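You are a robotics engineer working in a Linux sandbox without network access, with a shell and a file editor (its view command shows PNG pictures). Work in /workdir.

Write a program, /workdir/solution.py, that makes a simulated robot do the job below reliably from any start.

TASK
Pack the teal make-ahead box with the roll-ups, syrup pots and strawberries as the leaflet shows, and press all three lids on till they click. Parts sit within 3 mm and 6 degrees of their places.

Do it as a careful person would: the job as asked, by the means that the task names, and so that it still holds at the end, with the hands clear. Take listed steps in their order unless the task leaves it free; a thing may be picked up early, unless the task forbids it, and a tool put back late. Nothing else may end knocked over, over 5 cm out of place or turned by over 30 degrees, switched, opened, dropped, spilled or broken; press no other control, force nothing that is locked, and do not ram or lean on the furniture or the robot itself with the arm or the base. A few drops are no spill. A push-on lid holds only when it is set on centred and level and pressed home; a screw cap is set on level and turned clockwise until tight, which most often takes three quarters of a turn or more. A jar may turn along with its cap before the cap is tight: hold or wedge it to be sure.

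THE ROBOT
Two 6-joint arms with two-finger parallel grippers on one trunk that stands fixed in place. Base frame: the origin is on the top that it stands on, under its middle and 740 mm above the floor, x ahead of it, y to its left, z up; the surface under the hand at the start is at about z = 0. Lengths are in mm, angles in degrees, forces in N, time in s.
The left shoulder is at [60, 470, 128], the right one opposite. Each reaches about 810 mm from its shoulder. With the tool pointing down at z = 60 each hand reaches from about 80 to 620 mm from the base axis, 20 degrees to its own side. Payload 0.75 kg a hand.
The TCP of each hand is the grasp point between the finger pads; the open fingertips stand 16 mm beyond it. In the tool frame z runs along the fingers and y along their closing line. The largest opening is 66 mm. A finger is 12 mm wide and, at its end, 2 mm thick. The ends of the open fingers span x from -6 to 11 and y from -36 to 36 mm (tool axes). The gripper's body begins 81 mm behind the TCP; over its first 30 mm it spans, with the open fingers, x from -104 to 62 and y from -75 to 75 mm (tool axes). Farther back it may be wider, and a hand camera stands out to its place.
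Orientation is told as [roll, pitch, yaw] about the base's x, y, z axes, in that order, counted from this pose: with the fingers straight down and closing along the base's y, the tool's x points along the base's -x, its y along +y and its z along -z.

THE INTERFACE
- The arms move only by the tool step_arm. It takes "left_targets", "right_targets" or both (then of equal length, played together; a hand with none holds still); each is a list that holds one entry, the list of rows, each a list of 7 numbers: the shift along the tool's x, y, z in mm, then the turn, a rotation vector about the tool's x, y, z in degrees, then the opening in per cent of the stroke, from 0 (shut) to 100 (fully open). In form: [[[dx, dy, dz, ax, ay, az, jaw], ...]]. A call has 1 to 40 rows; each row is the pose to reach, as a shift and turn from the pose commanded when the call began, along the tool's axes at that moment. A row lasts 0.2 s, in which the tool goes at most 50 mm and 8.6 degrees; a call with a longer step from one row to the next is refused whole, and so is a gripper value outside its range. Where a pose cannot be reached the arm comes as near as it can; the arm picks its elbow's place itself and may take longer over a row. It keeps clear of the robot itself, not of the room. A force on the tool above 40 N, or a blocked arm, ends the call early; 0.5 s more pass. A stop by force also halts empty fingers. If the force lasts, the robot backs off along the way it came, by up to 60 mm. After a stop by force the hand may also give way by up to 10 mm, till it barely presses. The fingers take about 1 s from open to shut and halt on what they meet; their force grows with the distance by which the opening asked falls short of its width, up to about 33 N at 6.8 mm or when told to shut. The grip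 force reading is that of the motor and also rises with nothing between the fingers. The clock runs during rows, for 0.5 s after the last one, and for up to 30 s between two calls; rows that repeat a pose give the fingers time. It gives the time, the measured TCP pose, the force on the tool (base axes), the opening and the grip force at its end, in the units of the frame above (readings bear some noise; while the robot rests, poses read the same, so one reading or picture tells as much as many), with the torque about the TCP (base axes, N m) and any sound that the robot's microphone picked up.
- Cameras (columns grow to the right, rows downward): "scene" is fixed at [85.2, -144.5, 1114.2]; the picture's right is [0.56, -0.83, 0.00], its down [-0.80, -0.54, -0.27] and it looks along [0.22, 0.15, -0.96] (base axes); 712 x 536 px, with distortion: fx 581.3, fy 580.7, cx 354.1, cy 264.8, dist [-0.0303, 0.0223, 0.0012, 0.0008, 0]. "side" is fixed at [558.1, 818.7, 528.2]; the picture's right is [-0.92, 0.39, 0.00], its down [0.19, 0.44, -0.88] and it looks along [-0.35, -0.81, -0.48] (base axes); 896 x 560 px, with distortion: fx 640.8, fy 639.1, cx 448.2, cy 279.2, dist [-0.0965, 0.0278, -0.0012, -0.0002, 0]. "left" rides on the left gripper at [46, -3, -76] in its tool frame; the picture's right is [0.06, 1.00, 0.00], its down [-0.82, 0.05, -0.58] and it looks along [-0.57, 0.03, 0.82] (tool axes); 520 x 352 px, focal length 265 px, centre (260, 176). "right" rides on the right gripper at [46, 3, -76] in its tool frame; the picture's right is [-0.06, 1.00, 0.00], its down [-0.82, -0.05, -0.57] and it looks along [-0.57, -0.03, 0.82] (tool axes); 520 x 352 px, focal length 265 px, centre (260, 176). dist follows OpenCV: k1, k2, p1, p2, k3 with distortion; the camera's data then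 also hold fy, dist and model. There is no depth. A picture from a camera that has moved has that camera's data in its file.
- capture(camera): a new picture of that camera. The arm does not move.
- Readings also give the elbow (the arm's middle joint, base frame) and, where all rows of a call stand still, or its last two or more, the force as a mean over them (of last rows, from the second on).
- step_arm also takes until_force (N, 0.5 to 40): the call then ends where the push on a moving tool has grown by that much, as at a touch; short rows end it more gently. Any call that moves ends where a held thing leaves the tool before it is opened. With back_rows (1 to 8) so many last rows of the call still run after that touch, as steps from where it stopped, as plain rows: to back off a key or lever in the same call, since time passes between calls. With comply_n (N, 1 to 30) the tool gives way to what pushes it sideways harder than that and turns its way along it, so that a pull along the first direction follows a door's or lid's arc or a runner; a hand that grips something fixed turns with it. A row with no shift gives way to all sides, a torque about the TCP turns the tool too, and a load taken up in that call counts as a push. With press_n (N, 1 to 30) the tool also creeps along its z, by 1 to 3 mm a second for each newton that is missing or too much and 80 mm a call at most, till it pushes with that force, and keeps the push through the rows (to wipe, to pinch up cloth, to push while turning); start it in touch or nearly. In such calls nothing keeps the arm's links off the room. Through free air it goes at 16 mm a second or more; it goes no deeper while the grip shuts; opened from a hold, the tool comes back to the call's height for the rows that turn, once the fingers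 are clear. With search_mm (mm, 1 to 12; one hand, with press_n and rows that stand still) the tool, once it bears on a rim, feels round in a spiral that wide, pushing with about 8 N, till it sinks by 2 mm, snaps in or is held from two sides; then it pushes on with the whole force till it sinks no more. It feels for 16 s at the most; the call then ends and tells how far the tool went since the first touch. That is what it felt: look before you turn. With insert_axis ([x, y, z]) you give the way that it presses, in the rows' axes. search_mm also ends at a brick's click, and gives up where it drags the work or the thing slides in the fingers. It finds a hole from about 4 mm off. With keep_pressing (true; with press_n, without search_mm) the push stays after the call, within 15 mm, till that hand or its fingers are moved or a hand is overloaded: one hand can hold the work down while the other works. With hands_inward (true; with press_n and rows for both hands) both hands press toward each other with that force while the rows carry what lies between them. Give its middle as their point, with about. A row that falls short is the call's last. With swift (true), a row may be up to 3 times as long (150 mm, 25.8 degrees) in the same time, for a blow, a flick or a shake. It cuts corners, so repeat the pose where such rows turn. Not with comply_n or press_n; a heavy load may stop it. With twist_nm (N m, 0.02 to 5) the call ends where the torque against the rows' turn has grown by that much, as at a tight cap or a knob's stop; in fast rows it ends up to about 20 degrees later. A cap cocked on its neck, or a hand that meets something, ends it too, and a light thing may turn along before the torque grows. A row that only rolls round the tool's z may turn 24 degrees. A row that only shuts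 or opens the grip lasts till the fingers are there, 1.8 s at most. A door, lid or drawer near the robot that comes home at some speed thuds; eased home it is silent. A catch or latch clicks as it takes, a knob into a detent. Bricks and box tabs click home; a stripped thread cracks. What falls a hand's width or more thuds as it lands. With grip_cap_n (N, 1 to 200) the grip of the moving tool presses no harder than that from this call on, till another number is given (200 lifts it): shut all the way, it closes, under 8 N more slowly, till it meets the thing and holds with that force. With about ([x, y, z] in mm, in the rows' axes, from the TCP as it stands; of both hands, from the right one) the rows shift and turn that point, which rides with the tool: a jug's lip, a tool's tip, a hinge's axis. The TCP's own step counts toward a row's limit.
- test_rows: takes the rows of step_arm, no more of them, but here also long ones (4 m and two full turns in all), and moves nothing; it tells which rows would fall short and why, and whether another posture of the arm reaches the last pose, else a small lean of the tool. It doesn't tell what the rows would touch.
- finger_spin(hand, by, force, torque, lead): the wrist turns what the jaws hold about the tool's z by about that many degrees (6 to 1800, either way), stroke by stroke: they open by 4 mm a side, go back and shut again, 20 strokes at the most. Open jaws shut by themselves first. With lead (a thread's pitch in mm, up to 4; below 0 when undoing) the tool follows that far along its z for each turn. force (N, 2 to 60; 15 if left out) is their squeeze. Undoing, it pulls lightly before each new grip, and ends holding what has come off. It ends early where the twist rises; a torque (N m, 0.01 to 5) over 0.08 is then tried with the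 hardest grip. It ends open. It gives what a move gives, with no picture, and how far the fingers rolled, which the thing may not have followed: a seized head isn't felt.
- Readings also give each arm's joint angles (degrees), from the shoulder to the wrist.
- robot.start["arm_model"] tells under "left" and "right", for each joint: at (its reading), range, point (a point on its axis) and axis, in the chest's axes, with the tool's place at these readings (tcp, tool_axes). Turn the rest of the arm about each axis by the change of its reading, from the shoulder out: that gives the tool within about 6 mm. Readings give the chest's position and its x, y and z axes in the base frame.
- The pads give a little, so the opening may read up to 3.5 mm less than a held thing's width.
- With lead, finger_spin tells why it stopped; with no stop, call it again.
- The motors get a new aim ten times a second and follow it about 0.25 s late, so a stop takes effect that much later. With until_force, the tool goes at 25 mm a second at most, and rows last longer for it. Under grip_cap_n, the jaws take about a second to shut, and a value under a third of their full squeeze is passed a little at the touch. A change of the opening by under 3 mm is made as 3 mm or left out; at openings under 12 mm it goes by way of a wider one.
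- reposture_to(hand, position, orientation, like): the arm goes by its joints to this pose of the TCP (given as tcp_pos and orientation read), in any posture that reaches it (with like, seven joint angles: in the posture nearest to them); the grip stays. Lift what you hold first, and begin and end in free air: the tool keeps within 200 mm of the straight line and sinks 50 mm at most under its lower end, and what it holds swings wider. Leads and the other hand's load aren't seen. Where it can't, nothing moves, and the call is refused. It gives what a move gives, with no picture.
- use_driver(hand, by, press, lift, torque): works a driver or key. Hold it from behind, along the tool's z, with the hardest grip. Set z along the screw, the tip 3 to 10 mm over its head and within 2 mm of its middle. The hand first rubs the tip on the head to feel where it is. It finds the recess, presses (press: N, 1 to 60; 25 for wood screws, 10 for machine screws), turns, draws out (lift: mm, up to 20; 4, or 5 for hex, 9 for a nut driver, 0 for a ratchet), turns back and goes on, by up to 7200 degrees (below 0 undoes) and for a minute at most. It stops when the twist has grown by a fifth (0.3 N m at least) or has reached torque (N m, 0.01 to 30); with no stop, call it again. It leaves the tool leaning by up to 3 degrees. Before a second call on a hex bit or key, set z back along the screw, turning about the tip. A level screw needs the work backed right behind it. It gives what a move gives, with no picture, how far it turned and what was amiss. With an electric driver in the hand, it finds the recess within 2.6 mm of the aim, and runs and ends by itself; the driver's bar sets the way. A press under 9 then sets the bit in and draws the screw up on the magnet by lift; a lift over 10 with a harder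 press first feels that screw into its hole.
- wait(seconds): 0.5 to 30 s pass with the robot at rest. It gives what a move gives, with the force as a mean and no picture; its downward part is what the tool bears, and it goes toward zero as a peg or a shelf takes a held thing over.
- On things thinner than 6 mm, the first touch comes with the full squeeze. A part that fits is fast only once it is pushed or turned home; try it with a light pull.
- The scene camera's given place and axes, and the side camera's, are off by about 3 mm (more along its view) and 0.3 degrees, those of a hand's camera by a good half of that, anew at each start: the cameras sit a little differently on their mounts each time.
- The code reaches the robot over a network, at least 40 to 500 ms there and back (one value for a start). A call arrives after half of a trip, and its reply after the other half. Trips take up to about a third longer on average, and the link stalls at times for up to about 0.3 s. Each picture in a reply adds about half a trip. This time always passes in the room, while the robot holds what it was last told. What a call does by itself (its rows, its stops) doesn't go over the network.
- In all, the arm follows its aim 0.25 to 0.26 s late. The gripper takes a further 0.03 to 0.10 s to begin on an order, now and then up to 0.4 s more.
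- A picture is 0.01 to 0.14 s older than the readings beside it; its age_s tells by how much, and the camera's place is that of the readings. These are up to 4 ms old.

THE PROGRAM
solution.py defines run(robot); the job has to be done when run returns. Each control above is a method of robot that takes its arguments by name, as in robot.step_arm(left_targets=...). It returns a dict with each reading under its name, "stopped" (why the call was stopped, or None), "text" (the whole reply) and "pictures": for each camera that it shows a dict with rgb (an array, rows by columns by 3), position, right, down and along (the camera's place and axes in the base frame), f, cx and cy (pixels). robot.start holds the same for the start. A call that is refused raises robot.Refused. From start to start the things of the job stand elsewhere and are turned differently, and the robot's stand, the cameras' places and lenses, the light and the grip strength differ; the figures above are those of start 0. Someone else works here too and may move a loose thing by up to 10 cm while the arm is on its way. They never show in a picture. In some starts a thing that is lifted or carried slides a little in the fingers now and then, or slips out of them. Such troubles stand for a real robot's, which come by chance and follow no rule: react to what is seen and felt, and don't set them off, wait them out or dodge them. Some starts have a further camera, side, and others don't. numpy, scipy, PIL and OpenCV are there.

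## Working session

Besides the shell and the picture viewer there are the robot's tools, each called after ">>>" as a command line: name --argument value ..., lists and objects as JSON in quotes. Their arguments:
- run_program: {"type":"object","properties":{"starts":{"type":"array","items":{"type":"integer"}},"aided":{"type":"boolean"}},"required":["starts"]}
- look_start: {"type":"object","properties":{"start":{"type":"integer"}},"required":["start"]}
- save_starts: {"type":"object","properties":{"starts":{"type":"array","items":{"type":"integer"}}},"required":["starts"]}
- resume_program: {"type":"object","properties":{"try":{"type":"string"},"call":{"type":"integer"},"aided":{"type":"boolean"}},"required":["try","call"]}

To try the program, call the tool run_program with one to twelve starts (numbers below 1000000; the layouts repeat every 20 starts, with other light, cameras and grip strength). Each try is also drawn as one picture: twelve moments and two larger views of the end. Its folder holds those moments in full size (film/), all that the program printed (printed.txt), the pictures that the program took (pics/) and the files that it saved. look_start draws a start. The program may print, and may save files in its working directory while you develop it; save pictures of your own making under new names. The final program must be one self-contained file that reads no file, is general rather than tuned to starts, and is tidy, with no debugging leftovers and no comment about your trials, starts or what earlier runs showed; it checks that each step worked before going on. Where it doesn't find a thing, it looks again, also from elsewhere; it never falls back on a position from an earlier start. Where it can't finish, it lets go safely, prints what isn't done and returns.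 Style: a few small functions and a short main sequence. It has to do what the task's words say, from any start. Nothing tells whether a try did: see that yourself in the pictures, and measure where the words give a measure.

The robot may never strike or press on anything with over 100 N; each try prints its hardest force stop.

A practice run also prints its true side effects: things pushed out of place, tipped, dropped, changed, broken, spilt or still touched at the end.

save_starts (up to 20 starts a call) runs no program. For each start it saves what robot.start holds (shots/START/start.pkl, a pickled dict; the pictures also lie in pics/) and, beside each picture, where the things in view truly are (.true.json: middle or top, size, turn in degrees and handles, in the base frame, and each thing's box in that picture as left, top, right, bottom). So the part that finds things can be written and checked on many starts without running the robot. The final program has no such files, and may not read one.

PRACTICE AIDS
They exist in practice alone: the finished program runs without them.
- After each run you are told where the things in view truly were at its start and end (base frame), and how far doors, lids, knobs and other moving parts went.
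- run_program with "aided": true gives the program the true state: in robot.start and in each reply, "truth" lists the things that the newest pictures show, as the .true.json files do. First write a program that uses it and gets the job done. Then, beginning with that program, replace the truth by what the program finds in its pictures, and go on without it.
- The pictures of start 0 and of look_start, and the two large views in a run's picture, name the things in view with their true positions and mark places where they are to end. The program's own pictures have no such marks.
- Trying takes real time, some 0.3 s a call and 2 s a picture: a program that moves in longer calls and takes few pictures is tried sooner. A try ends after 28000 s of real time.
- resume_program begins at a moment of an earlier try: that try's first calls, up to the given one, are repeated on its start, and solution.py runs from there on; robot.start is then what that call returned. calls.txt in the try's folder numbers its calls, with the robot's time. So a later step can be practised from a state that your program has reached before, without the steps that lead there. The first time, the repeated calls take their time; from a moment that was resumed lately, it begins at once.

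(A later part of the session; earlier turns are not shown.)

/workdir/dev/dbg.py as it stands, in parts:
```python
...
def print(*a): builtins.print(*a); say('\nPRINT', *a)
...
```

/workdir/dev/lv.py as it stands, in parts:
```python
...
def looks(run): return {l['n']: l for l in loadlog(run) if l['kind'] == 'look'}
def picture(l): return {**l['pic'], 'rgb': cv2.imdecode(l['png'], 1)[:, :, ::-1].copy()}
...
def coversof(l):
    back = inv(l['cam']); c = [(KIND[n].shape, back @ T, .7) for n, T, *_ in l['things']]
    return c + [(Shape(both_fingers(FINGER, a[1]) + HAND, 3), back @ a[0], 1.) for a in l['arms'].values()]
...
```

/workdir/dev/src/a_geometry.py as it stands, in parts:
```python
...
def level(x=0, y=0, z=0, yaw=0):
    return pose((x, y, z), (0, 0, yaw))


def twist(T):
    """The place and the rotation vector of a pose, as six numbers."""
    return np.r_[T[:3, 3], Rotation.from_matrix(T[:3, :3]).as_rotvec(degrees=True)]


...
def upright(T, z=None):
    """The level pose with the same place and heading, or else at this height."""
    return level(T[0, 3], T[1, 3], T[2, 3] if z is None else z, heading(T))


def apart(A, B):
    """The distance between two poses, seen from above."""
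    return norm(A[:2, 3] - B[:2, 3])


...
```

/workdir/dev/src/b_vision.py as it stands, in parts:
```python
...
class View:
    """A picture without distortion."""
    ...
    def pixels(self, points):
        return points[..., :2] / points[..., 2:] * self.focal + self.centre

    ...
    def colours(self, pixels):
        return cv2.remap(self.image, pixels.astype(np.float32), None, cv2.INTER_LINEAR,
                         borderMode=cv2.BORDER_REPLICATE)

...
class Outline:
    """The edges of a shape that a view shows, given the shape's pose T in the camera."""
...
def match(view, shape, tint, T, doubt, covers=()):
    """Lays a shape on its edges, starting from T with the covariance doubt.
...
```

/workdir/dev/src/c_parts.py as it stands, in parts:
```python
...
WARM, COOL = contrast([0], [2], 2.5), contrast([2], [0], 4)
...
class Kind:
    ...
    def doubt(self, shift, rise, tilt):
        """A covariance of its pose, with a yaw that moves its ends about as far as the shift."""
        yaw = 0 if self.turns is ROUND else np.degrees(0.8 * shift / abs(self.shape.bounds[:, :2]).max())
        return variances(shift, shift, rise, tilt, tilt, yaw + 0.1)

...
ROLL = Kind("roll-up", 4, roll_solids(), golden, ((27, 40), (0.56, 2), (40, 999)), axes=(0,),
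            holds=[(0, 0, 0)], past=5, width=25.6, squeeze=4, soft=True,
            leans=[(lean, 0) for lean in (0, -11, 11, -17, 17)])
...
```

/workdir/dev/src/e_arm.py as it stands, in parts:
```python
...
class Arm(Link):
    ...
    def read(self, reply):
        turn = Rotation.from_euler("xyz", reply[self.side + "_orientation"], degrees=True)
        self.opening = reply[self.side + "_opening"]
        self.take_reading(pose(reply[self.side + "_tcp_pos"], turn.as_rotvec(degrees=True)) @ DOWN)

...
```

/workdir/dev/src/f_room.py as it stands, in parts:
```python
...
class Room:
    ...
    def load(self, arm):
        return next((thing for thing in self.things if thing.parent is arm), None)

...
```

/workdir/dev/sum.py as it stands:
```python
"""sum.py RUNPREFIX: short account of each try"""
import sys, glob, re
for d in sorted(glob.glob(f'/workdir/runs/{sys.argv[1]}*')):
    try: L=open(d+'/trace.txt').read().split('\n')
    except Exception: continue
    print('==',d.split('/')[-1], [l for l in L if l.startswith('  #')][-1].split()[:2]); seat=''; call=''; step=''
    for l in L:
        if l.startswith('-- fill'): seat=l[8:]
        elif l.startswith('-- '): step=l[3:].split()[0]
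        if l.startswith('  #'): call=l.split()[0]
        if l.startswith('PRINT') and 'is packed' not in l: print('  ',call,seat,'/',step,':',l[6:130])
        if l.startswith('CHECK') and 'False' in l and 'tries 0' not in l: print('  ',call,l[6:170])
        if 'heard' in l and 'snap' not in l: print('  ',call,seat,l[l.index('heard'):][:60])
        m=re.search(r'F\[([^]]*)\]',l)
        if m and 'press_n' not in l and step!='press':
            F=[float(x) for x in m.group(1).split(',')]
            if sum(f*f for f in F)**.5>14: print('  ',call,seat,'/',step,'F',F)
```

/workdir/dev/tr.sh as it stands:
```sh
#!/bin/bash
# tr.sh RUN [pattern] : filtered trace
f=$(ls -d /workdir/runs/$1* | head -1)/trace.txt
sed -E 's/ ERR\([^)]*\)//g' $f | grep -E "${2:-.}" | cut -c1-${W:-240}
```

>>> run_program --starts '[13,11,17,2]' --aided true

```text
start 13: the program ran to its end; ended at 1101 s after 661 calls; force stops 0; side effects: none; picture: runs/019_start13/film.png
truly, at the start (base frame, mm): make-ahead box middle [271.0, -3.0, 28.0], turned 164.0 degrees; long divider middle [283.0, -260.0, 27.0], turned -90.0 degrees; short divider middle [243.0, -225.0, 27.0], turned -90.0 degrees; roll-up rack middle [410.0, 380.0, 24.0], turned -90.0 degrees; french toast roll-up middle [484.0, 225.0, 22.0], turned -90.0 degrees; french toast roll-up middle [428.0, 225.0, 22.0], turned -90.0 degrees; french toast roll-up middle [372.0, 225.0, 22.0], turned -90.0 degrees; french toast roll-up middle [316.0, 225.0, 22.0], turned -90.0 degrees; syrup pot middle [260.0, 410.0, 21.0], turned -90.0 degrees; garnish strawberry middle [253.0, 260.0, 21.0], turned -90.0 degrees; syrup pot middle [260.0, 335.0, 21.0], turned -90.0 degrees; garnish strawberry middle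 [253.0, 185.0, 21.0], turned -90.0 degrees; syrup pot lid middle [99.0, -278.0, 5.0], turned -92.0 degrees; syrup pot lid middle [267.0, -443.0, 9.0], turned -103.0 degrees; make-ahead box lid middle [415.0, -315.0, 18.0], turned -90.0 degrees; roll-up tray middle [365.0, 295.0, 9.0], turned -90.0 degrees
truly, at the end (base frame, mm): make-ahead box middle [196.0, 9.0, 28.0], turned -90.0 degrees; long divider middle [197.0, 1.0, 27.0], turned 0.0 degrees; short divider middle [196.0, -51.0, 27.0], turned -90.0 degrees; roll-up rack middle [197.0, 63.0, 24.0], turned -90.0 degrees; french toast roll-up middle [224.0, 63.0, 21.0], turned -90.0 degrees; french toast roll-up middle [171.0, 62.0, 21.0], turned -90.0 degrees; french toast roll-up middle [262.0, 65.0, 21.0], turned -90.0 degrees; french toast roll-up middle [133.0, 64.0, 21.0], turned -89.0 degrees; syrup pot middle [151.0, -74.0, 21.0], turned -150.0 degrees; garnish strawberry middle [153.0, -30.0, 20.0], turned 11.0 degrees; syrup pot middle [244.0, -73.0, 21.0], turned -12.0 degrees; garnish strawberry middle [243.0, -27.0, 20.0], turned 2.0 degrees; syrup pot lid middle [244.0, -73.0, 35.0], turned -87.0 degrees; syrup pot lid middle [151.0, -74.0, 36.0], turned -75.0 degrees; make-ahead box lid middle [415.0, -315.0, 18.0], turned -90.0 degrees; box lid tray middle [365.0, -315.0, 8.0], turned -90.0 degrees
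Setback: the fingers have missed the syrup pot
Setback: the syrup pot is not where it was
Setback: stopped in row 4 (right hand): the held thing left the tool; the commanded pose is now the measured one
Setback: the strawberry is nowhere to be seen
Setback: the strawberry is nowhere to be seen
Setback: the strawberry is nowhere to be seen
Setback: the strawberry is nowhere to be seen
Setback: the strawberry is nowhere to be seen
Setback: the strawberry is nowhere to be seen
Setback: the strawberry is nowhere to be seen
Setback: the strawberry is nowhere to be seen
Stopped: the strawberry could not be put in place
Not done: strawberry, box lid

start 11: the program ran to its end; ended at 611 s after 369 calls; force stops 0; side effects: bb roll3 broken; picture: runs/019_start11/film.png
truly, at the start (base frame, mm): make-ahead box middle [372.0, -2.0, 28.0], turned -97.0 degrees; long divider middle [283.0, -260.0, 27.0], turned -90.0 degrees; short divider middle [243.0, -225.0, 27.0], turned -90.0 degrees; roll-up rack middle [405.0, 398.0, 24.0], turned -89.0 degrees; french toast roll-up middle [481.0, 245.0, 22.0], turned -89.0 degrees; french toast roll-up middle [425.0, 244.0, 22.0], turned -89.0 degrees; french toast roll-up middle [369.0, 243.0, 22.0], turned -89.0 degrees; french toast roll-up middle [313.0, 242.0, 22.0], turned -89.0 degrees; syrup pot middle [254.0, 426.0, 21.0], turned -89.0 degrees; garnish strawberry middle [250.0, 275.0, 21.0], turned -89.0 degrees; syrup pot middle [275.0, 364.0, 21.0], turned -61.0 degrees; garnish strawberry middle [251.0, 201.0, 21.0], turned -89.0 degrees; syrup pot lid middle [59.0, -339.0, 5.0], turned 138.0 degrees; syrup pot lid middle [266.0, -430.0, 9.0], turned -121.0 degrees; make-ahead box lid middle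 [415.0, -315.0, 18.0], turned -90.0 degrees; roll-up tray middle [361.0, 313.0, 9.0], turned -89.0 degrees
truly, at the end (base frame, mm): make-ahead box middle [192.0, 7.0, 28.0], turned -90.0 degrees; long divider middle [192.0, 0.0, 27.0], turned 0.0 degrees; short divider middle [192.0, -53.0, 27.0], turned -90.0 degrees; roll-up rack middle [190.0, 60.0, 24.0], turned -89.0 degrees; french toast roll-up middle [481.0, 245.0, 22.0], turned -89.0 degrees; french toast roll-up middle [425.0, 244.0, 22.0], turned -89.0 degrees; french toast roll-up middle [369.0, 243.0, 22.0], turned -89.0 degrees; french toast roll-up middle [127.0, 57.0, 19.0], turned -88.0 degrees; syrup pot middle [254.0, 426.0, 21.0], turned -89.0 degrees; garnish strawberry middle [250.0, 275.0, 21.0], turned -89.0 degrees; syrup pot middle [275.0, 364.0, 21.0], turned -61.0 degrees; garnish strawberry middle [251.0, 201.0, 21.0], turned -89.0 degrees; syrup pot lid middle [59.0, -339.0, 5.0], turned 138.0 degrees; syrup pot lid middle [266.0, -430.0, 9.0], turned -121.0 degrees; make-ahead box lid middle [415.0, -315.0, 18.0], turned -90.0 degrees; box lid tray middle [365.0, -315.0, 8.0], turned -90.0 degrees
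Setback: the roll-up is not where it was
Setback: the roll-up is not where it was
Setback: the roll-up is nowhere to be seen
Setback: the roll-up is not where it was
Setback: the roll-up is nowhere to be seen
Setback: the roll-up is nowhere to be seen
Setback: the roll-up is not where it was
Stopped: the roll-up could not be put in place
Not done: roll-up, roll-up, roll-up, roll-up, syrup pot, syrup pot, pot lid, pot lid, strawberry, strawberry, box lid

start 17: the program ran to its end; ended at 824 s after 446 calls; force stops 0; side effects: none; picture: runs/019_start17/film.png
truly, at the start (base frame, mm): make-ahead box middle [348.0, -4.0, 28.0], turned -1.0 degrees; long divider middle [205.0, -293.0, 23.0], turned 92.0 degrees; short divider middle [243.0, -225.0, 27.0], turned -90.0 degrees; roll-up rack middle [410.0, 380.0, 24.0], turned -90.0 degrees; french toast roll-up middle [484.0, 225.0, 22.0], turned -90.0 degrees; french toast roll-up middle [428.0, 225.0, 22.0], turned -90.0 degrees; french toast roll-up middle [372.0, 225.0, 22.0], turned -90.0 degrees; french toast roll-up middle [316.0, 225.0, 22.0], turned -90.0 degrees; syrup pot middle [260.0, 410.0, 21.0], turned -90.0 degrees; garnish strawberry middle [253.0, 260.0, 21.0], turned -90.0 degrees; syrup pot middle [260.0, 335.0, 21.0], turned -90.0 degrees; garnish strawberry middle [253.0, 185.0, 21.0], turned -90.0 degrees; syrup pot lid middle [100.0, -339.0, 5.0], turned -159.0 degrees; syrup pot lid middle [255.0, -425.0, 9.0], turned -90.0 degrees; make-ahead box lid middle [415.0, -315.0, 18.0], turned -90.0 degrees; roll-up tray middle [365.0, 295.0, 9.0], turned -90.0 degrees
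truly, at the end (base frame, mm): make-ahead box middle [197.0, 4.0, 28.0], turned -90.0 degrees; long divider middle [197.0, -3.0, 27.0], turned 0.0 degrees; short divider middle [197.0, -55.0, 27.0], turned -89.0 degrees; roll-up rack middle [197.0, 59.0, 24.0], turned -90.0 degrees; french toast roll-up middle [222.0, 58.0, 21.0], turned -90.0 degrees; french toast roll-up middle [170.0, 58.0, 21.0], turned -90.0 degrees; french toast roll-up middle [262.0, 59.0, 21.0], turned -90.0 degrees; french toast roll-up middle [132.0, 59.0, 21.0], turned -89.0 degrees; syrup pot middle [151.0, -79.0, 21.0], turned -149.0 degrees; garnish strawberry middle [253.0, 260.0, 21.0], turned -90.0 degrees; syrup pot middle [244.0, -79.0, 21.0], turned -31.0 degrees; garnish strawberry middle [253.0, 185.0, 21.0], turned -90.0 degrees; syrup pot lid middle [100.0, -339.0, 5.0], turned -159.0 degrees; syrup pot lid middle [256.0, -425.0, 9.0], turned -90.0 degrees; make-ahead box lid middle [416.0, -315.0, 18.0], turned -90.0 degrees; box lid tray middle [366.0, -315.0, 8.0], turned -90.0 degrees
Setback: the pot lid is not where it was
Setback: the pot lid is not where it was
Setback: the pot lid is not where it was
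Setback: the pot lid is not where it was
Setback: the pot lid is not where it was
Setback: the pot lid is not where it was
Setback: the pot lid is not where it was
Setback: the pot lid is not where it was
Setback: the pot lid is not where it was
Setback: the pot lid is not where it was
Stopped: the pot lid could not be put in place
Not done: pot lid, pot lid, strawberry, strawberry, box lid

start 2: the program ran to its end; ended at 1225 s after 623 calls; force stops 0; side effects: none; picture: runs/019_start2/film.png
truly, at the start (base frame, mm): make-ahead box middle [314.0, 85.0, 28.0], turned -93.0 degrees; long divider middle [283.0, -160.0, 27.0], turned -90.0 degrees; short divider middle [243.0, -125.0, 27.0], turned -90.0 degrees; roll-up rack middle [400.0, 489.0, 24.0], turned -90.0 degrees; french toast roll-up middle [474.0, 334.0, 22.0], turned -90.0 degrees; french toast roll-up middle [418.0, 334.0, 22.0], turned -90.0 degrees; french toast roll-up middle [362.0, 334.0, 22.0], turned -90.0 degrees; french toast roll-up middle [306.0, 334.0, 22.0], turned -90.0 degrees; syrup pot middle [250.0, 519.0, 21.0], turned -90.0 degrees; garnish strawberry middle [244.0, 369.0, 21.0], turned -90.0 degrees; syrup pot middle [266.0, 442.0, 21.0], turned -26.0 degrees; garnish strawberry middle [244.0, 294.0, 21.0], turned -90.0 degrees; syrup pot lid middle [104.0, -283.0, 5.0], turned -76.0 degrees; syrup pot lid middle [255.0, -325.0, 9.0], turned -90.0 degrees; make-ahead box lid middle [411.0, -180.0, 18.0], turned 89.0 degrees; box lid tray middle [365.0, -215.0, 8.0], turned -90.0 degrees
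truly, at the end (base frame, mm): make-ahead box middle [191.0, 75.0, 28.0], turned -89.0 degrees; long divider middle [191.0, 67.0, 27.0], turned 1.0 degrees; short divider middle [191.0, 15.0, 27.0], turned -90.0 degrees; roll-up rack middle [193.0, 129.0, 24.0], turned -89.0 degrees; french toast roll-up middle [219.0, 129.0, 21.0], turned -89.0 degrees; french toast roll-up middle [166.0, 130.0, 21.0], turned -89.0 degrees; french toast roll-up middle [257.0, 131.0, 21.0], turned -90.0 degrees; french toast roll-up middle [128.0, 129.0, 21.0], turned -89.0 degrees; syrup pot middle [145.0, -7.0, 21.0], turned -168.0 degrees; garnish strawberry middle [145.0, 38.0, 20.0], turned 2.0 degrees; syrup pot middle [239.0, -7.0, 21.0], turned -86.0 degrees; garnish strawberry middle [238.0, 39.0, 20.0], turned 3.0 degrees; syrup pot lid middle [239.0, -7.0, 35.0], turned -30.0 degrees; syrup pot lid middle [145.0, -7.0, 35.0], turned -43.0 degrees; make-ahead box lid middle [191.0, 75.0, 63.0], turned -89.0 degrees; roll-up tray middle [356.0, 404.0, 9.0], turned -90.0 degrees
Setback: stopped in row 7 (left hand): the force on the tool changed by as much as was asked; the commanded pose now lies on the row's line, as far along as the tool got
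Setback: the fingers have missed the rack
Setback: the rack is not where it was
Setback: stopped in row 9 (right hand): the arm was blocked; the commanded pose is now the measured one
Setback: stopped in row 3 (right hand): the arm was blocked (upper arm on something outside); the commanded pose is now the measured one
Setback: stopped in row 3 (right hand): the arm was blocked; the commanded pose is now the measured one
Setback: stopped in row 6 (right hand): the arm was blocked (upper arm on something outside); the commanded pose is now the measured one
Setback: stopped in row 3 (right hand): the arm was blocked (upper arm on something outside); the commanded pose is now the measured one
Setback: stopped in row 3 (right hand): the arm was blocked; the commanded pose is now the measured one
The box is packed and its three lids have clicked.
```

```bash
cd /workdir; python3 dev/sum.py 019 | uniq | cut -c1-190 | grep -v "nowhere"; W=330 dev/tr.sh 019_start11 | awk '/-- fill roll-up/{n++} n==1' | sed -E 's/; (strawberry|long divider|short divider|pot lid|syrup pot|box lid)( NO <[^>]*>)?//g'| head -48
```

```text
== 019_start11 ['#369', 't=611']
   #176 roll-up False offset [ 7.76 12.65  0.67] tries 1 rel [ 7.5 -2.  12.2  0.4  0.5  0.4] TRUE in box (-54.0 -64.0 21.0 | 0.0 tilt 0.0) 12
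   #213 roll-up False offset [ 3.86 15.75  0.98] tries 2 rel [-2.7 -2.7 14.9 -0.4 -1.  -0.1] TRUE in box (-45.0 -63.0 25.0 | 1.0 tilt 0.0) 6
   #247 roll-up / approach : Setback: the roll-up is not where it was
   #275 roll-up / approach : Setback: the roll-up is not where it was
   #310 roll-up / approach : Setback: the roll-up is not where it was
   #366 roll-up / approach : Setback: the roll-up is not where it was
   #366 roll-up / recover : Stopped: the roll-up could not be put in place
   #369 roll-up / recover : Not done: roll-up, roll-up, roll-up, roll-up, syrup pot, syrup pot, pot lid, pot lid, strawberry, strawberry, box lid
== 019_start13 ['#661', 't=1101']
   #282 syrup pot / take : Setback: the fingers have missed the syrup pot
   #285 syrup pot / approach : Setback: the syrup pot is not where it was
   #481 strawberry False offset [2.4  0.52 0.35] tries 1 rel [ 2.4 -0.4  0.4  0.  -0.2 -0.3] TRUE in box (37.0 -43.0 4.3 | 91.0 tilt 0.0) 0
   #488 strawberry / take : Setback: stopped in row 4 (right hand): the held thing left the tool; the commanded pose is now the measured one
   #658 strawberry / recover : Stopped: the strawberry could not be put in place
   #661 strawberry / recover : Not done: strawberry, box lid
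== 019_start17 ['#446', 't=824']
   #111 short divider / insert F [-6.0, -14.8, 31.0]
   #118 short divider False offset [4.72 0.32 2.16] tries 1 rel [ -4.5   1.4   0.2   0.1   3.4 178.9] TRUE in box (61.0 1.0 36.0 | -1.0 tilt 0.0) 7
   #371 pot lid / approach : Setback: the pot lid is not where it was
   #379 pot lid / approach : Setback: the pot lid is not where it was
   #387 pot lid / approach : Setback: the pot lid is not where it was
   #395 pot lid / approach : Setback: the pot lid is not where it was
   #403 pot lid / approach : Setback: the pot lid is not where it was
   #411 pot lid / approach : Setback: the pot lid is not where it was
   #419 pot lid / approach : Setback: the pot lid is not where it was
   #427 pot lid / approach : Setback: the pot lid is not where it was
   #435 pot lid / approach : Setback: the pot lid is not where it was
   #443 pot lid / approach : Setback: the pot lid is not where it was
   #443 pot lid / recover : Stopped: the pot lid could not be put in place
   #446 pot lid / recover : Not done: pot lid, pot lid, strawberry, strawberry, box lid
== 019_start2 ['#623', 't=1225']
   #125 rack / take : Setback: stopped in row 7 (left hand): the force on the tool changed by as much as was asked; the commanded pose now lies on
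   #134 rack / take : Setback: the fingers have missed the rack
   #137 rack / approach : Setback: the rack is not where it was
   #197 roll-up / approach : Setback: stopped in row 9 (right hand): the arm was blocked; the commanded pose is now the measured one
   #199 roll-up / approach : Setback: stopped in row 3 (right hand): the arm was blocked (upper arm on something outside); the commanded pose is now the 
   #200 roll-up / approach : Setback: stopped in row 3 (right hand): the arm was blocked; the commanded pose is now the measured one
   #239 roll-up False offset [ 3.76 11.92  4.87] tries 1 rel [ 3.7  0.6  8.1 -0.1 -4.6  1.6] TRUE in box (-55.0 64.0 21.0 | 0.0 tilt 0.0) 13
   #265 roll-up False offset [6.99 5.71 2.54] tries 2 rel [-6.9 -1.3  3.6 -0.6 -2.5 -0.2] TRUE in box (-53.0 65.0 21.0 | 0.0 tilt 0.0) 13
   #421 pot lid / approach : Setback: stopped in row 6 (right hand): the arm was blocked (upper arm on something outside); the commanded pose is now the 
   #422 pot lid / approach : Setback: stopped in row 3 (right hand): the arm was blocked (upper arm on something outside); the commanded pose is now the 
   #423 pot lid / approach : Setback: stopped in row 3 (right hand): the arm was blocked; the commanded pose is now the measured one
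   #530 strawberry False offset [5.3  3.85 3.06] tries 1 rel [ 0.7 -5.2  3.4 -0.2  1.3  2.8] TRUE in box (38.0 47.0 4.3 | 93.0 tilt 0.0) 0
-- fill roll-up
-- approach roll-up left
  #147 t=213 r (204.2 -131.8 210.1 | -70.1 tilt 32.0) o66.1 F[2.5, 2.2, -0.4] g0.0    miss [ 1.9  0.7 -1.2]
  #148 t=216 l (350.0 271.8 137.4 | 91.2 tilt 17.2) o65.5 F[-2.1, 1.8, -0.3] g0.0    miss [ 0.7 -1.4  1.6]
LOOK 57 #149 left 0.3s: strawberry; roll-up <0.97/0.96/1 0.98/0.98/0 0.98/0.98/0>
  #150 t=218 l (334.0 235.1 85.1 | 91.0 tilt 17.0) o65.5 F[0.4, 0.9, 0.4] g0.2    miss [-0.1 -2.8  1.8]
LOOK 58 #151 left 0.3s: strawberry; roll-up <0.99/0.99/1 0.98/0.98/0 0.99/0.99/0>
CHECK roll-up False offset [258.44   2.51   1.11] tries 0 rel [ 179.2 -186.3    2.5   -0.    -0.     1.1]
-- take roll-up left
  #152 t=220 l (333.2 235.2 84.4 | 90.9 tilt 17.1) o41.6 F[-0.5, -0.1, 1.1] g0.1   
  #153 t=222 l (325.8 239.7 55.3 | 91.0 tilt 16.9) o41.6 F[0.2, -0.6, 1.6] g0.0 {'until_force': 15}   miss [ 0.2  2.  -0.8]
  #154 t=223 l (319.4 238.2 34.0 | 91.0 tilt 16.7) o41.6 F[-0.9, -1.4, 0.7] g0.2 {'until_force': 15}   miss [0.7 0.7 0.5]
  #155 t=226 l (318.4 238.3 32.0 | 90.9 tilt 17.0) o20.9 F[-1.0, 0.0, 0.2] g8.2 {'grip_cap_n': 4}  
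  #156 t=228 l (319.3 239.1 55.5 | 90.7 tilt 17.2) o20.5 F[0.8, -0.3, -1.7] g4.6    miss [ 0.9  0.8 -1.5]
LOOK 59 #157 left 0.2s: box NO <0.43/0.43/0>; roll-up <0.93/0.93/2 0.97/0.97/2>
-- carry roll-up left
  #158 t=230 l (318.5 241.5 89.8 | 90.2 tilt 17.1) o20.5 F[-0.5, 0.2, -1.2] g4.6    miss [-0.7  1.3 -0.8]
  #159 t=234 l (132.3 60.8 88.8 | 90.0 tilt 16.7) o20.5 F[-0.9, 2.6, 0.2] g4.2    miss [ 0.5  1.2 -1.7]
LOOK 60 #160 right 0.6s: box <0.86/0.78/3 0.87/0.80/0>; rack <0.80/0.67/1 0.81/0.67/0>; roll-up <0.73/0.71/0 0.78/0.75/0>
LOOK 61 #161 left 0.3s: box <1.00/0.96/1 1.00/0.96/0>; rack <0.63/0.77/0 0.65/0.79/0>; roll-up <0.74/0.74/1 0.80/0.80/1>
  #162 t=237 l (130.9 61.1 53.8 | 89.5 tilt 17.1) o20.5 F[0.8, -0.8, 0.7] g4.4    miss [-0.7  1.3  0.6]
  #163 t=238 l (131.2 59.5 43.0 | 89.7 tilt 17.3) o20.5 F[-0.4, 0.0, 0.9] g3.2    miss [-0.4 -0.2 -0.2]
LOOK 62 #164 right 0.5s: box <0.91/0.83/2 0.90/0.83/0>; rack <0.73/0.63/0 0.74/0.63/0>; roll-up NO <0.28/0.28/0 0.33/0.32/0>
LOOK 63 #165 left 0.2s: box <1.00/0.85/1 1.00/0.88/0>; rack <0.72/0.76/0 0.71/0.75/0>; roll-up <0.77/0.77/0 0.78/0.78/0>
-- insert roll-up left
  #166 t=240 l (132.4 60.0 41.4 | 89.8 tilt 17.2) o20.5 F[-0.5, -0.7, 0.5] g4.1    miss [0.8 0.1 0.2]
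  #167 t=242 l (132.4 61.2 34.7 | 90.1 tilt 17.1) o20.5 F[0.5, 0.6, 0.3] g4.3    miss [0.8 1.2 1. ]
LOOK 64 #168 right 0.4s: box <0.88/0.82/1 0.89/0.82/0>; rack <0.74/0.64/0 0.74/0.64/0>; roll-up NO <0.32/0.32/0 0.33/0.33/0>
LOOK 65 #169 left 0.2s: box <1.00/0.86/1 1.00/0.86/0>; rack <0.95/0.87/0 0.97/0.88/0>; roll-up NO <0.49/0.49/0 0.54/0.54/1>
  #170 t=243 l (133.1 58.8 31.3 | 90.1 tilt 17.0) o20.5 F[0.0, -0.9, 0.2] g3.7    miss [ 1.3 -1.2  0.1]
-- let_go roll-up rack left
  #171 t=244 l (132.8 58.9 31.2 | 90.0 tilt 16.9) o34.6 F[-0.6, 0.4, -0.3] g0.0   
  #172 t=247 l (149.8 59.7 81.7 | 89.9 tilt 17.0) o34.6 F[1.1, -1.7, -1.3] g0.1    miss [ 1.2  1.  -1.6]
-- approach roll-up left
  #173 t=251 r (246.6 -490.8 248.2 | -130.1 tilt 0.9) o66.1 F[-0.9, -0.2, -1.4] g0.1    miss [-3.4 -0.8 -1.8]
  #174 t=252 l (165.8 92.6 133.2 | 90.3 tilt 17.0) o65.5 F[0.7, -3.2, -0.2] g0.1    miss [ 1.3  0.2 -0.4]
LOOK 66 #175 left 0.5s: box <0.93/0.77/7 0.94/0.77/4> d[ 1.3 -0.3 -0.   0.  -0.  -0. ]; rack <0.95/0.85/2 0.95/0.85/0>; roll-up NO <0.46/0.45/1 0.44/0.44/1 0.55/0.56/9>
  #176 t=254 l (148.1 58.9 82.6 | 90.5 tilt 17.2) o65.5 F[-2.2, 2.4, 0.1] g0.1    miss [-0.9  1.2 -0.7]
LOOK 67 #177 left 0.4s: box <1.00/0.88/2 1.00/0.91/1>; rack <0.97/0.89/1 0.97/0.89/0>; roll-up <0.39/0.39/1 0.47/0.47/1 0.65/0.65/11> d[ 8.6 -0.9 11.9  0.3  0.4  0.2]
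LOOK 68 #178 right 0.1s: box HIDDEN <->; rack HIDDEN <-> d[-0.9 -4.3 -0.3  0.  -0.   0. ] d[ 0.1 -1.8 -0.2 -0.  -0.   0. ]; roll-up HIDDEN <->
CHECK roll-up False offset [ 7.76 12.65  0.67] tries 1 rel [ 7.5 -2.  12.2  0.4  0.5  0.4] TRUE in box (-54.0 -64.0 21.0 | 0.0 tilt 0.0) 12
-- take roll-up left
  #179 t=257 l (147.1 56.4 82.8 | 90.3 tilt 17.0) o40.7 F[-0.7, 1.2, -0.4] g0.0   
  #180 t=259 l (141.5 66.1 66.9 | 90.1 tilt 16.8) o40.7 F[1.7, -3.8, -0.1] g0.0 {'until_force': 15}   miss [0.5 0.  0.7]
  #181 t=261 l (135.3 65.7 43.0 | 90.4 tilt 16.9) o40.7 F[-1.0, 0.6, 1.0] g0.0 {'until_force': 15}   miss [ 1.4 -0.3 -0.2]
  #182 t=264 l (134.1 65.9 40.5 | 90.2 tilt 16.9) o19.8 F[0.5, -0.8, 0.8] g3.3 {'grip_cap_n': 4}  
  #183 t=266 l (134.1 65.5 64.7 | 90.0 tilt 16.9) o20.0 F[0.0, -0.1, -1.4] g3.5    miss [ 0.  -0.4 -0.8]
LOOK 69 #184 left 0.2s: roll-up <0.32/0.32/4 0.65/0.65/3> d[-0.2  1.5 -4.8 -0.  -0.6 -0.2]
```

```bash
cd /workdir; W=130 dev/tr.sh 019_start11 "^  #(18[5-9]|19[0-9]|2[0-4][0-9]) .* l " | cut -c1-100 | awk 'NR>8'; for r in 018 019_start13 019_start17 019_start2 019_start11; do echo $r; grep -oE "o[0-9.]+ F\[[^]]*\] g[0-9.]+ \{'grip_cap_n': [458]\}" runs/$r*/trace.txt | sed -E "s/F\[[^]]*\] //; s/\{'grip_cap_n': /cap/; s/\}//" | tr '\n' ';'; echo; done; python3 dev/lv.py 019_start11 66,67 2 1.4;cp w/s.png w/a.png; python3 dev/lv.py 019_start11 66,67 2 1.4 raw; python3 -c "
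import cv2,numpy as np; cv2.imwrite('/workdir/w/s.png',np.vstack([cv2.imread('/workdir/w/a.png'),cv2.imread('/workdir/w/s.png')]))"
```

```text
  #204 t=292 l (131.9 57.9 39.6 | 89.7 tilt 17.2) o20.0 F[0.8, 2.6, 6.9] g3.1    miss [-0.6 -1.   2.
  #207 t=294 l (131.6 57.3 38.5 | 89.9 tilt 17.3) o20.0 F[0.2, 1.1, 8.6] g3.7    miss [-0.7 -1.2  3.
  #208 t=296 l (131.1 56.8 38.7 | 89.9 tilt 17.6) o34.0 F[0.5, 0.2, -0.1] g0.0   
  #209 t=298 l (145.3 57.9 82.8 | 89.9 tilt 17.6) o34.0 F[0.2, -0.5, -2.1] g0.0    miss [ 0.1  0.3 -
  #211 t=304 l (162.1 88.6 133.3 | 90.1 tilt 17.2) o66.1 F[1.1, -2.3, 0.3] g0.1    miss [ 0.5 -1.7 -
  #213 t=306 l (145.5 56.2 84.3 | 90.0 tilt 16.8) o66.1 F[-0.6, 3.0, -0.6] g0.0    miss [-0.4  1.3  
  #216 t=309 l (145.3 54.0 83.7 | 90.2 tilt 16.8) o42.1 F[0.6, -0.1, 0.8] g0.0   
  #217 t=310 l (142.0 54.8 68.8 | 90.2 tilt 17.0) o42.1 F[-0.6, -0.5, 0.0] g0.2 {'until_force': 15} 
  #218 t=312 l (134.0 54.0 45.8 | 90.3 tilt 17.0) o42.1 F[-0.5, -0.7, 0.7] g0.2 {'until_force': 15} 
  #219 t=315 l (133.1 54.4 43.6 | 90.3 tilt 17.0) o18.0 F[0.1, 0.3, -0.1] g9.4 {'grip_cap_n': 4}  
  #220 t=317 l (131.9 53.2 67.8 | 89.9 tilt 16.9) o18.5 F[0.4, 0.1, -2.4] g4.7    miss [-1.2 -1.1 -0
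  #222 t=318 l (131.8 54.1 87.5 | 89.9 tilt 16.9) o18.5 F[0.4, -0.3, -2.5] g5.1    miss [-0.1 -0.2 -
  #223 t=319 l (129.8 55.8 87.3 | 90.8 tilt 17.0) o18.5 F[0.8, -1.3, -0.9] g4.8    miss [-0.9 -1.4 -
  #227 t=326 l (130.9 57.3 52.3 | 91.7 tilt 17.0) o18.5 F[1.3, -0.8, 0.6] g5.7    miss [-0.3  0.6 -0
  #228 t=328 l (131.9 58.0 43.9 | 91.8 tilt 17.1) o18.2 F[0.8, 1.0, 3.2] g3.8    miss [0.7 1.3 1. ]
  #231 t=330 l (133.1 56.0 42.4 | 92.0 tilt 17.3) o18.5 F[-0.4, 6.6, 5.9] g5.3    miss [ 1.9 -0.6  1
  #232 t=331 l (133.7 54.6 40.4 | 92.1 tilt 17.3) o18.4 F[2.3, 3.2, 10.9] g4.5    miss [ 2.5 -2.1  7
  #235 t=335 l (131.7 54.3 36.5 | 92.3 tilt 17.4) o19.3 F[0.1, 0.2, 6.9] g3.7    miss [ 0.6 -1.5  3.
  #238 t=340 l (129.9 56.5 34.1 | 92.3 tilt 17.2) o18.9 F[0.9, 1.1, 1.8] g3.1    miss [-1.   0.9  0.
  #241 t=341 l (129.2 56.0 32.9 | 92.2 tilt 17.3) o18.9 F[0.3, 1.3, 4.1] g2.6    miss [-1.5  0.2  2.
  #242 t=343 l (129.2 55.9 33.0 | 92.2 tilt 17.5) o29.9 F[-0.8, -0.2, -1.2] g0.1   
  #243 t=346 l (145.0 57.1 83.1 | 92.1 tilt 17.5) o29.9 F[-0.5, -0.8, -0.8] g0.0    miss [ 0.  -0.3 
  #245 t=351 l (162.6 90.8 132.1 | 90.9 tilt 17.1) o65.9 F[1.0, -3.5, 0.0] g0.0    miss [ 2.3 -0.7 -
  #247 t=353 l (147.1 57.2 84.9 | 90.3 tilt 16.8) o65.9 F[-1.6, 1.9, -0.3] g0.0    miss [1.8 1.1 1.6
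018
o21.2 g4.1 cap4;o20.3 g0.9 cap4;o21.2 g3.5 cap4;o20.3 g0.9 cap4;o41.2 g6.2 cap8;o41.5 g6.5 cap8;o47.3 g6.7 cap8;o47.8 g7.6 cap8;o40.9 g4.7 cap5;o40.6 g3.6 cap5;
019_start13
o21.4 g3.1 cap4;o21.6 g4.2 cap4;o22.0 g3.1 cap4;o20.9 g1.5 cap4;o0.0 g23.8 cap8;o41.4 g6.6 cap8;o41.2 g6.8 cap8;o47.5 g5.9 cap8;o47.3 g6.6 cap8;o40.5 g4.3 cap5;o40.5 g5.3 cap5;o40.7 g3.4 cap5;
019_start17
o20.4 g1.5 cap4;o20.6 g3.1 cap4;o20.4 g5.2 cap4;o21.2 g10.3 cap4;o41.2 g6.9 cap8;o41.2 g6.0 cap8;
019_start2
o21.2 g10.7 cap4;o20.8 g0.8 cap4;o20.4 g0.8 cap4;o19.6 g7.8 cap4;o22.0 g3.1 cap4;o20.8 g1.8 cap4;o41.6 g8.0 cap8;o41.6 g7.3 cap8;o48.0 g8.0 cap8;o47.6 g5.6 cap8;o40.8 g4.4 cap5;o39.6 g3.5 cap5;o41.2 g3.2 cap5;
019_start11
o20.9 g8.2 cap4;o19.8 g3.3 cap4;o18.0 g9.4 cap4;
```

View /workdir/w/s.png

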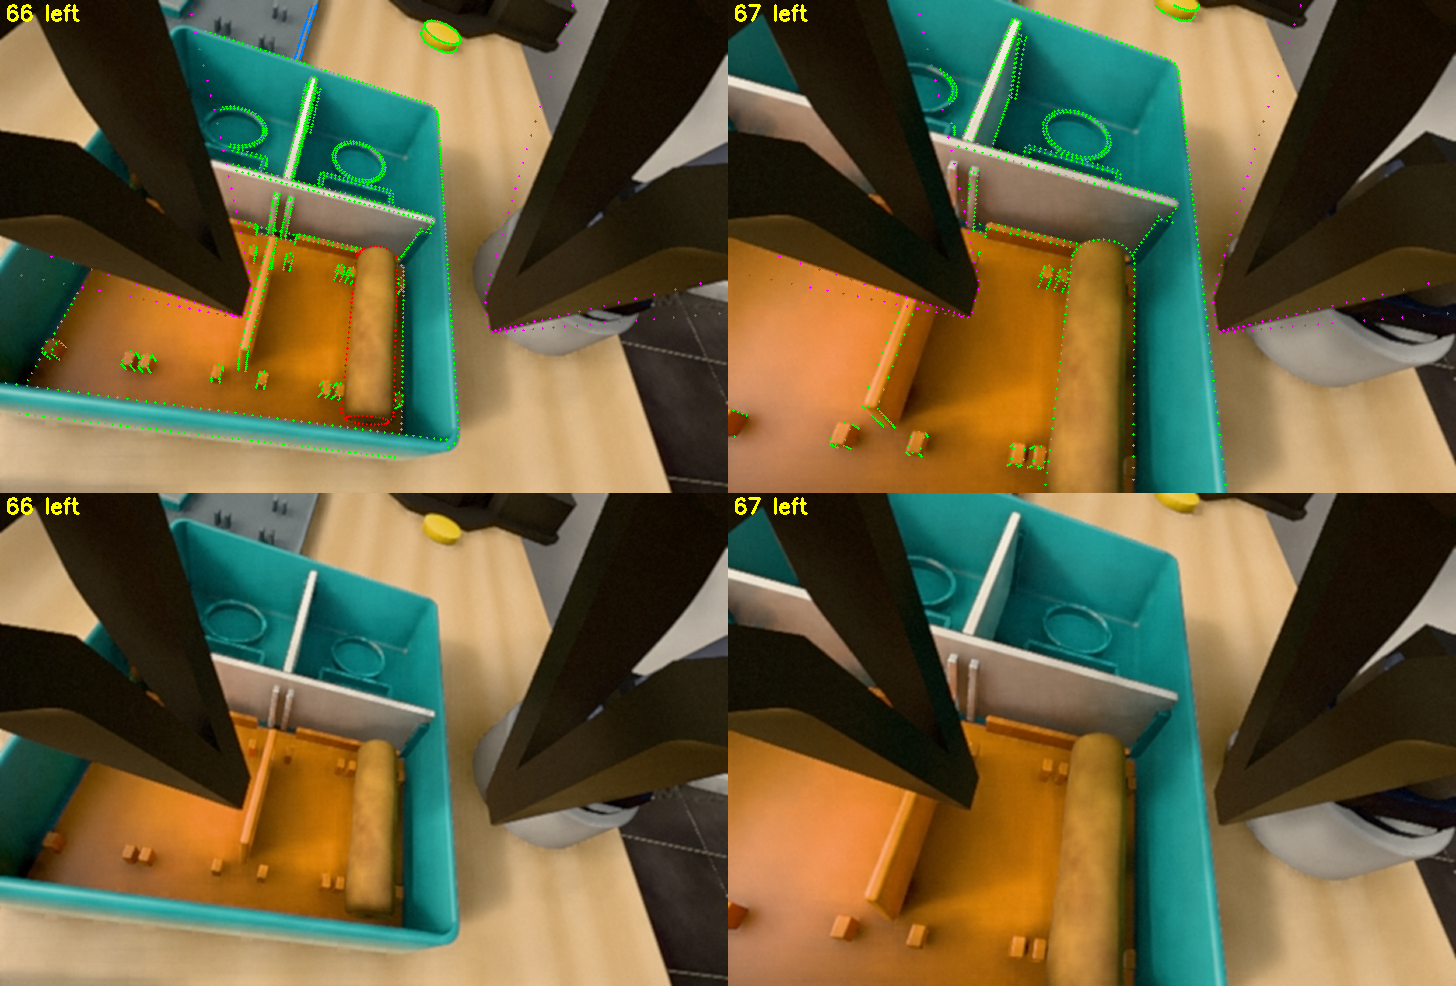

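```bash
cd /workdir; cat > dev/rolldata.py <<'E'
import sys; sys.argv=['x']; exec(open('/workdir/dev/lv.py').read().split("if __name__")[0])
cases=[]
for run in ['017','018','019_start13','019_start11','019_start17','019_start2']:
    for n,l in looks(run).items():
        if l['name']=='scene' or not l['truth']: continue
        tb=[t for t in l['truth'] if t['name']=='make-ahead box']; eb=[t[1] for t in l['things'] if t[0]=='box']
        if not tb or not eb or any(t[0]=='box lid' and t[1][2,3]>20 for t in l['things']): continue
        F=eb[0]@inv(level(*tb[0]['centre'][:2],0,tb[0]['yaw']))
        for k,(name,T,hand,ok) in enumerate(l['things']):
            if name!='roll-up' or hand: continue
            c=[F@level(*t['centre'],t['yaw']) for t in l['truth'] if t['name']=='french toast roll-up']
            if not c: continue
            P=min(c,key=lambda P:apart(P,T))
            if apart(P,T)>15 or P[2,3]>22.5: continue
            inbox=apart(P,eb[0])<120
            if inbox and norm((inv(l['cam'])@P)[:3,3])<380 and (n%3==0 or 'start11' in run): cases.append((run,n,k,upright(P,20.6),l))
print(len(cases)); pickle.dump(cases,open('/workdir/w/rolls.pkl','wb'))
I=[];O=[]
for run,n,k,P,l in cases:
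    v=View(picture(l)); cov=coversof(l); o=Outline(v,ROLL.shape,inv(l['cam'])@P,cov[:k]+cov[k+1:])
    if o.outer.sum()<10: continue
    p,nn=o.pixels[o.outer],o.normal[o.outer]
    I.append(v.colours((p-4*nn)[:,None])[:,0]); O.append(v.colours((p+4*nn)[:,None])[:,0])
I=np.vstack(I);O=np.vstack(O); pickle.dump((I,O),open('/workdir/w/rollcol.pkl','wb'))
im=np.full((500,1400,3),255,np.uint8)
for k,C in enumerate((I,O)):
    for c in C[np.random.permutation(len(C))[:9000]]:
        h=(c[1]-c[2])/(abs(c[0]-c[2])+3); s=c[2]/(c[0]+5)
        cv2.circle(im,(int(k*700+np.clip(h,0,.99)*700),int(np.clip(s,0,.99)*500)),1,tuple(int(x) for x in c[::-1]),-1)
for x in range(0,1400,70): cv2.line(im,(x,0),(x,8),(0,0,0))
for y in range(0,500,50): cv2.line(im,(695,y),(705,y),(0,0,0))
cv2.imwrite('/workdir/w/s.png',im)
E
python3 dev/rolldata.py
```

```text
536
```

View /workdir/w/s.png

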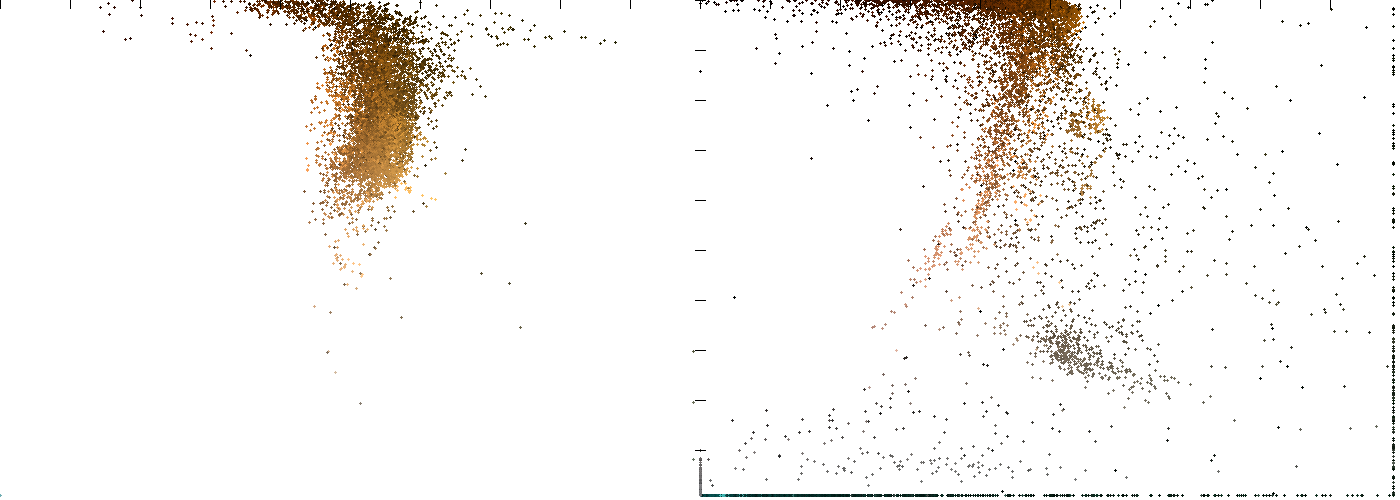

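```bash
cd /workdir; cat > dev/rolltint.py <<'E'
import sys; sys.argv=['x']; exec(open('/workdir/dev/lv.py').read().split("if __name__")[0])
cases=pickle.load(open('/workdir/w/rolls.pkl','rb'))[::3]
def mk(f):
    def t(c):
        r,g,b=np.moveaxis(c,-1,0); return np.clip(np.minimum(WARM(c),f((g-b)/(abs(r-b)+3),b/(r+5),r)),-0.3,2)
    return t
T={'old':golden,'lin':mk(lambda h,s,r:7.5*(h+.3*s-.45)),'lin.6':mk(lambda h,s,r:6*(h+.6*s-.45)),'sqrt':mk(lambda h,s,r:6*(h+.4*np.sqrt(abs(s))-.52)),
 'sqrt2':mk(lambda h,s,r:5*(h+.7*np.sqrt(np.minimum(abs(s),.2))-.58)), 'sq3':mk(lambda h,s,r:np.minimum(8*(h-.36),4*np.sqrt(abs(s))-.3))}
pre=[]
for run,n,k,P,l in cases:
    cov=coversof(l); pre.append((View(picture(l)),cov[:k]+cov[k+1:],inv(l['cam'])@P))
for name,t in T.items():
    R=[]
    for v,cov,P in pre:
        a=match(v,ROLL.shape,t,P,ROLL.doubt(1.3,.9,.8),cov)
        if not a: continue
        b=match(v,ROLL.shape,t,P,ROLL.doubt(1.3,.9,.8)+ROLL.doubt(5,4,5),cov) or a
        c=match(v,ROLL.shape,t,P@level(0,19,0),ROLL.doubt(1.3,.9,.8),cov)
        R.append((a.share,b.share,b.score-a.score,norm(twist(inv(P)@b.pose)[:3]),norm(twist(inv(P)@a.pose)[:3]),c.share if c else 0))
    R=np.array(R); bad=(R[:,3]>4)
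    print(name,len(R),'share',np.percentile(R[:,0],[5,25,50,75]),'err',np.percentile(R[:,4],[50,90]),'false',[(bad&(R[:,1]>.62)&(R[:,2]>m)).sum() for m in (0,.08,.15)],'wrongplace',np.percentile(R[:,5],[50,90,99]))
E
python3 dev/rolltint.py
```

```text
old 131 share [0.51 0.64 0.75 0.82] err [0.61 1.35] false [np.int64(2), np.int64(2), np.int64(1)] wrongplace [0.09 0.22 0.32]
lin 131 share [0.56 0.69 0.81 0.86] err [0.59 1.3 ] false [np.int64(5), np.int64(5), np.int64(1)] wrongplace [0.07 0.17 0.38]
lin.6 131 share [0.56 0.68 0.79 0.86] err [0.61 1.29] false [np.int64(6), np.int64(5), np.int64(3)] wrongplace [0.07 0.16 0.29]
sqrt 131 share [0.57 0.69 0.79 0.86] err [0.59 1.29] false [np.int64(6), np.int64(4), np.int64(2)] wrongplace [0.07 0.16 0.36]
sqrt2 131 share [0.59 0.67 0.8  0.86] err [0.58 1.31] false [np.int64(7), np.int64(5), np.int64(2)] wrongplace [0.07 0.17 0.31]
sq3 131 share [0.57 0.7  0.8  0.86] err [0.6 1.3] false [np.int64(7), np.int64(3), np.int64(2)] wrongplace [0.07 0.16 0.29]
```

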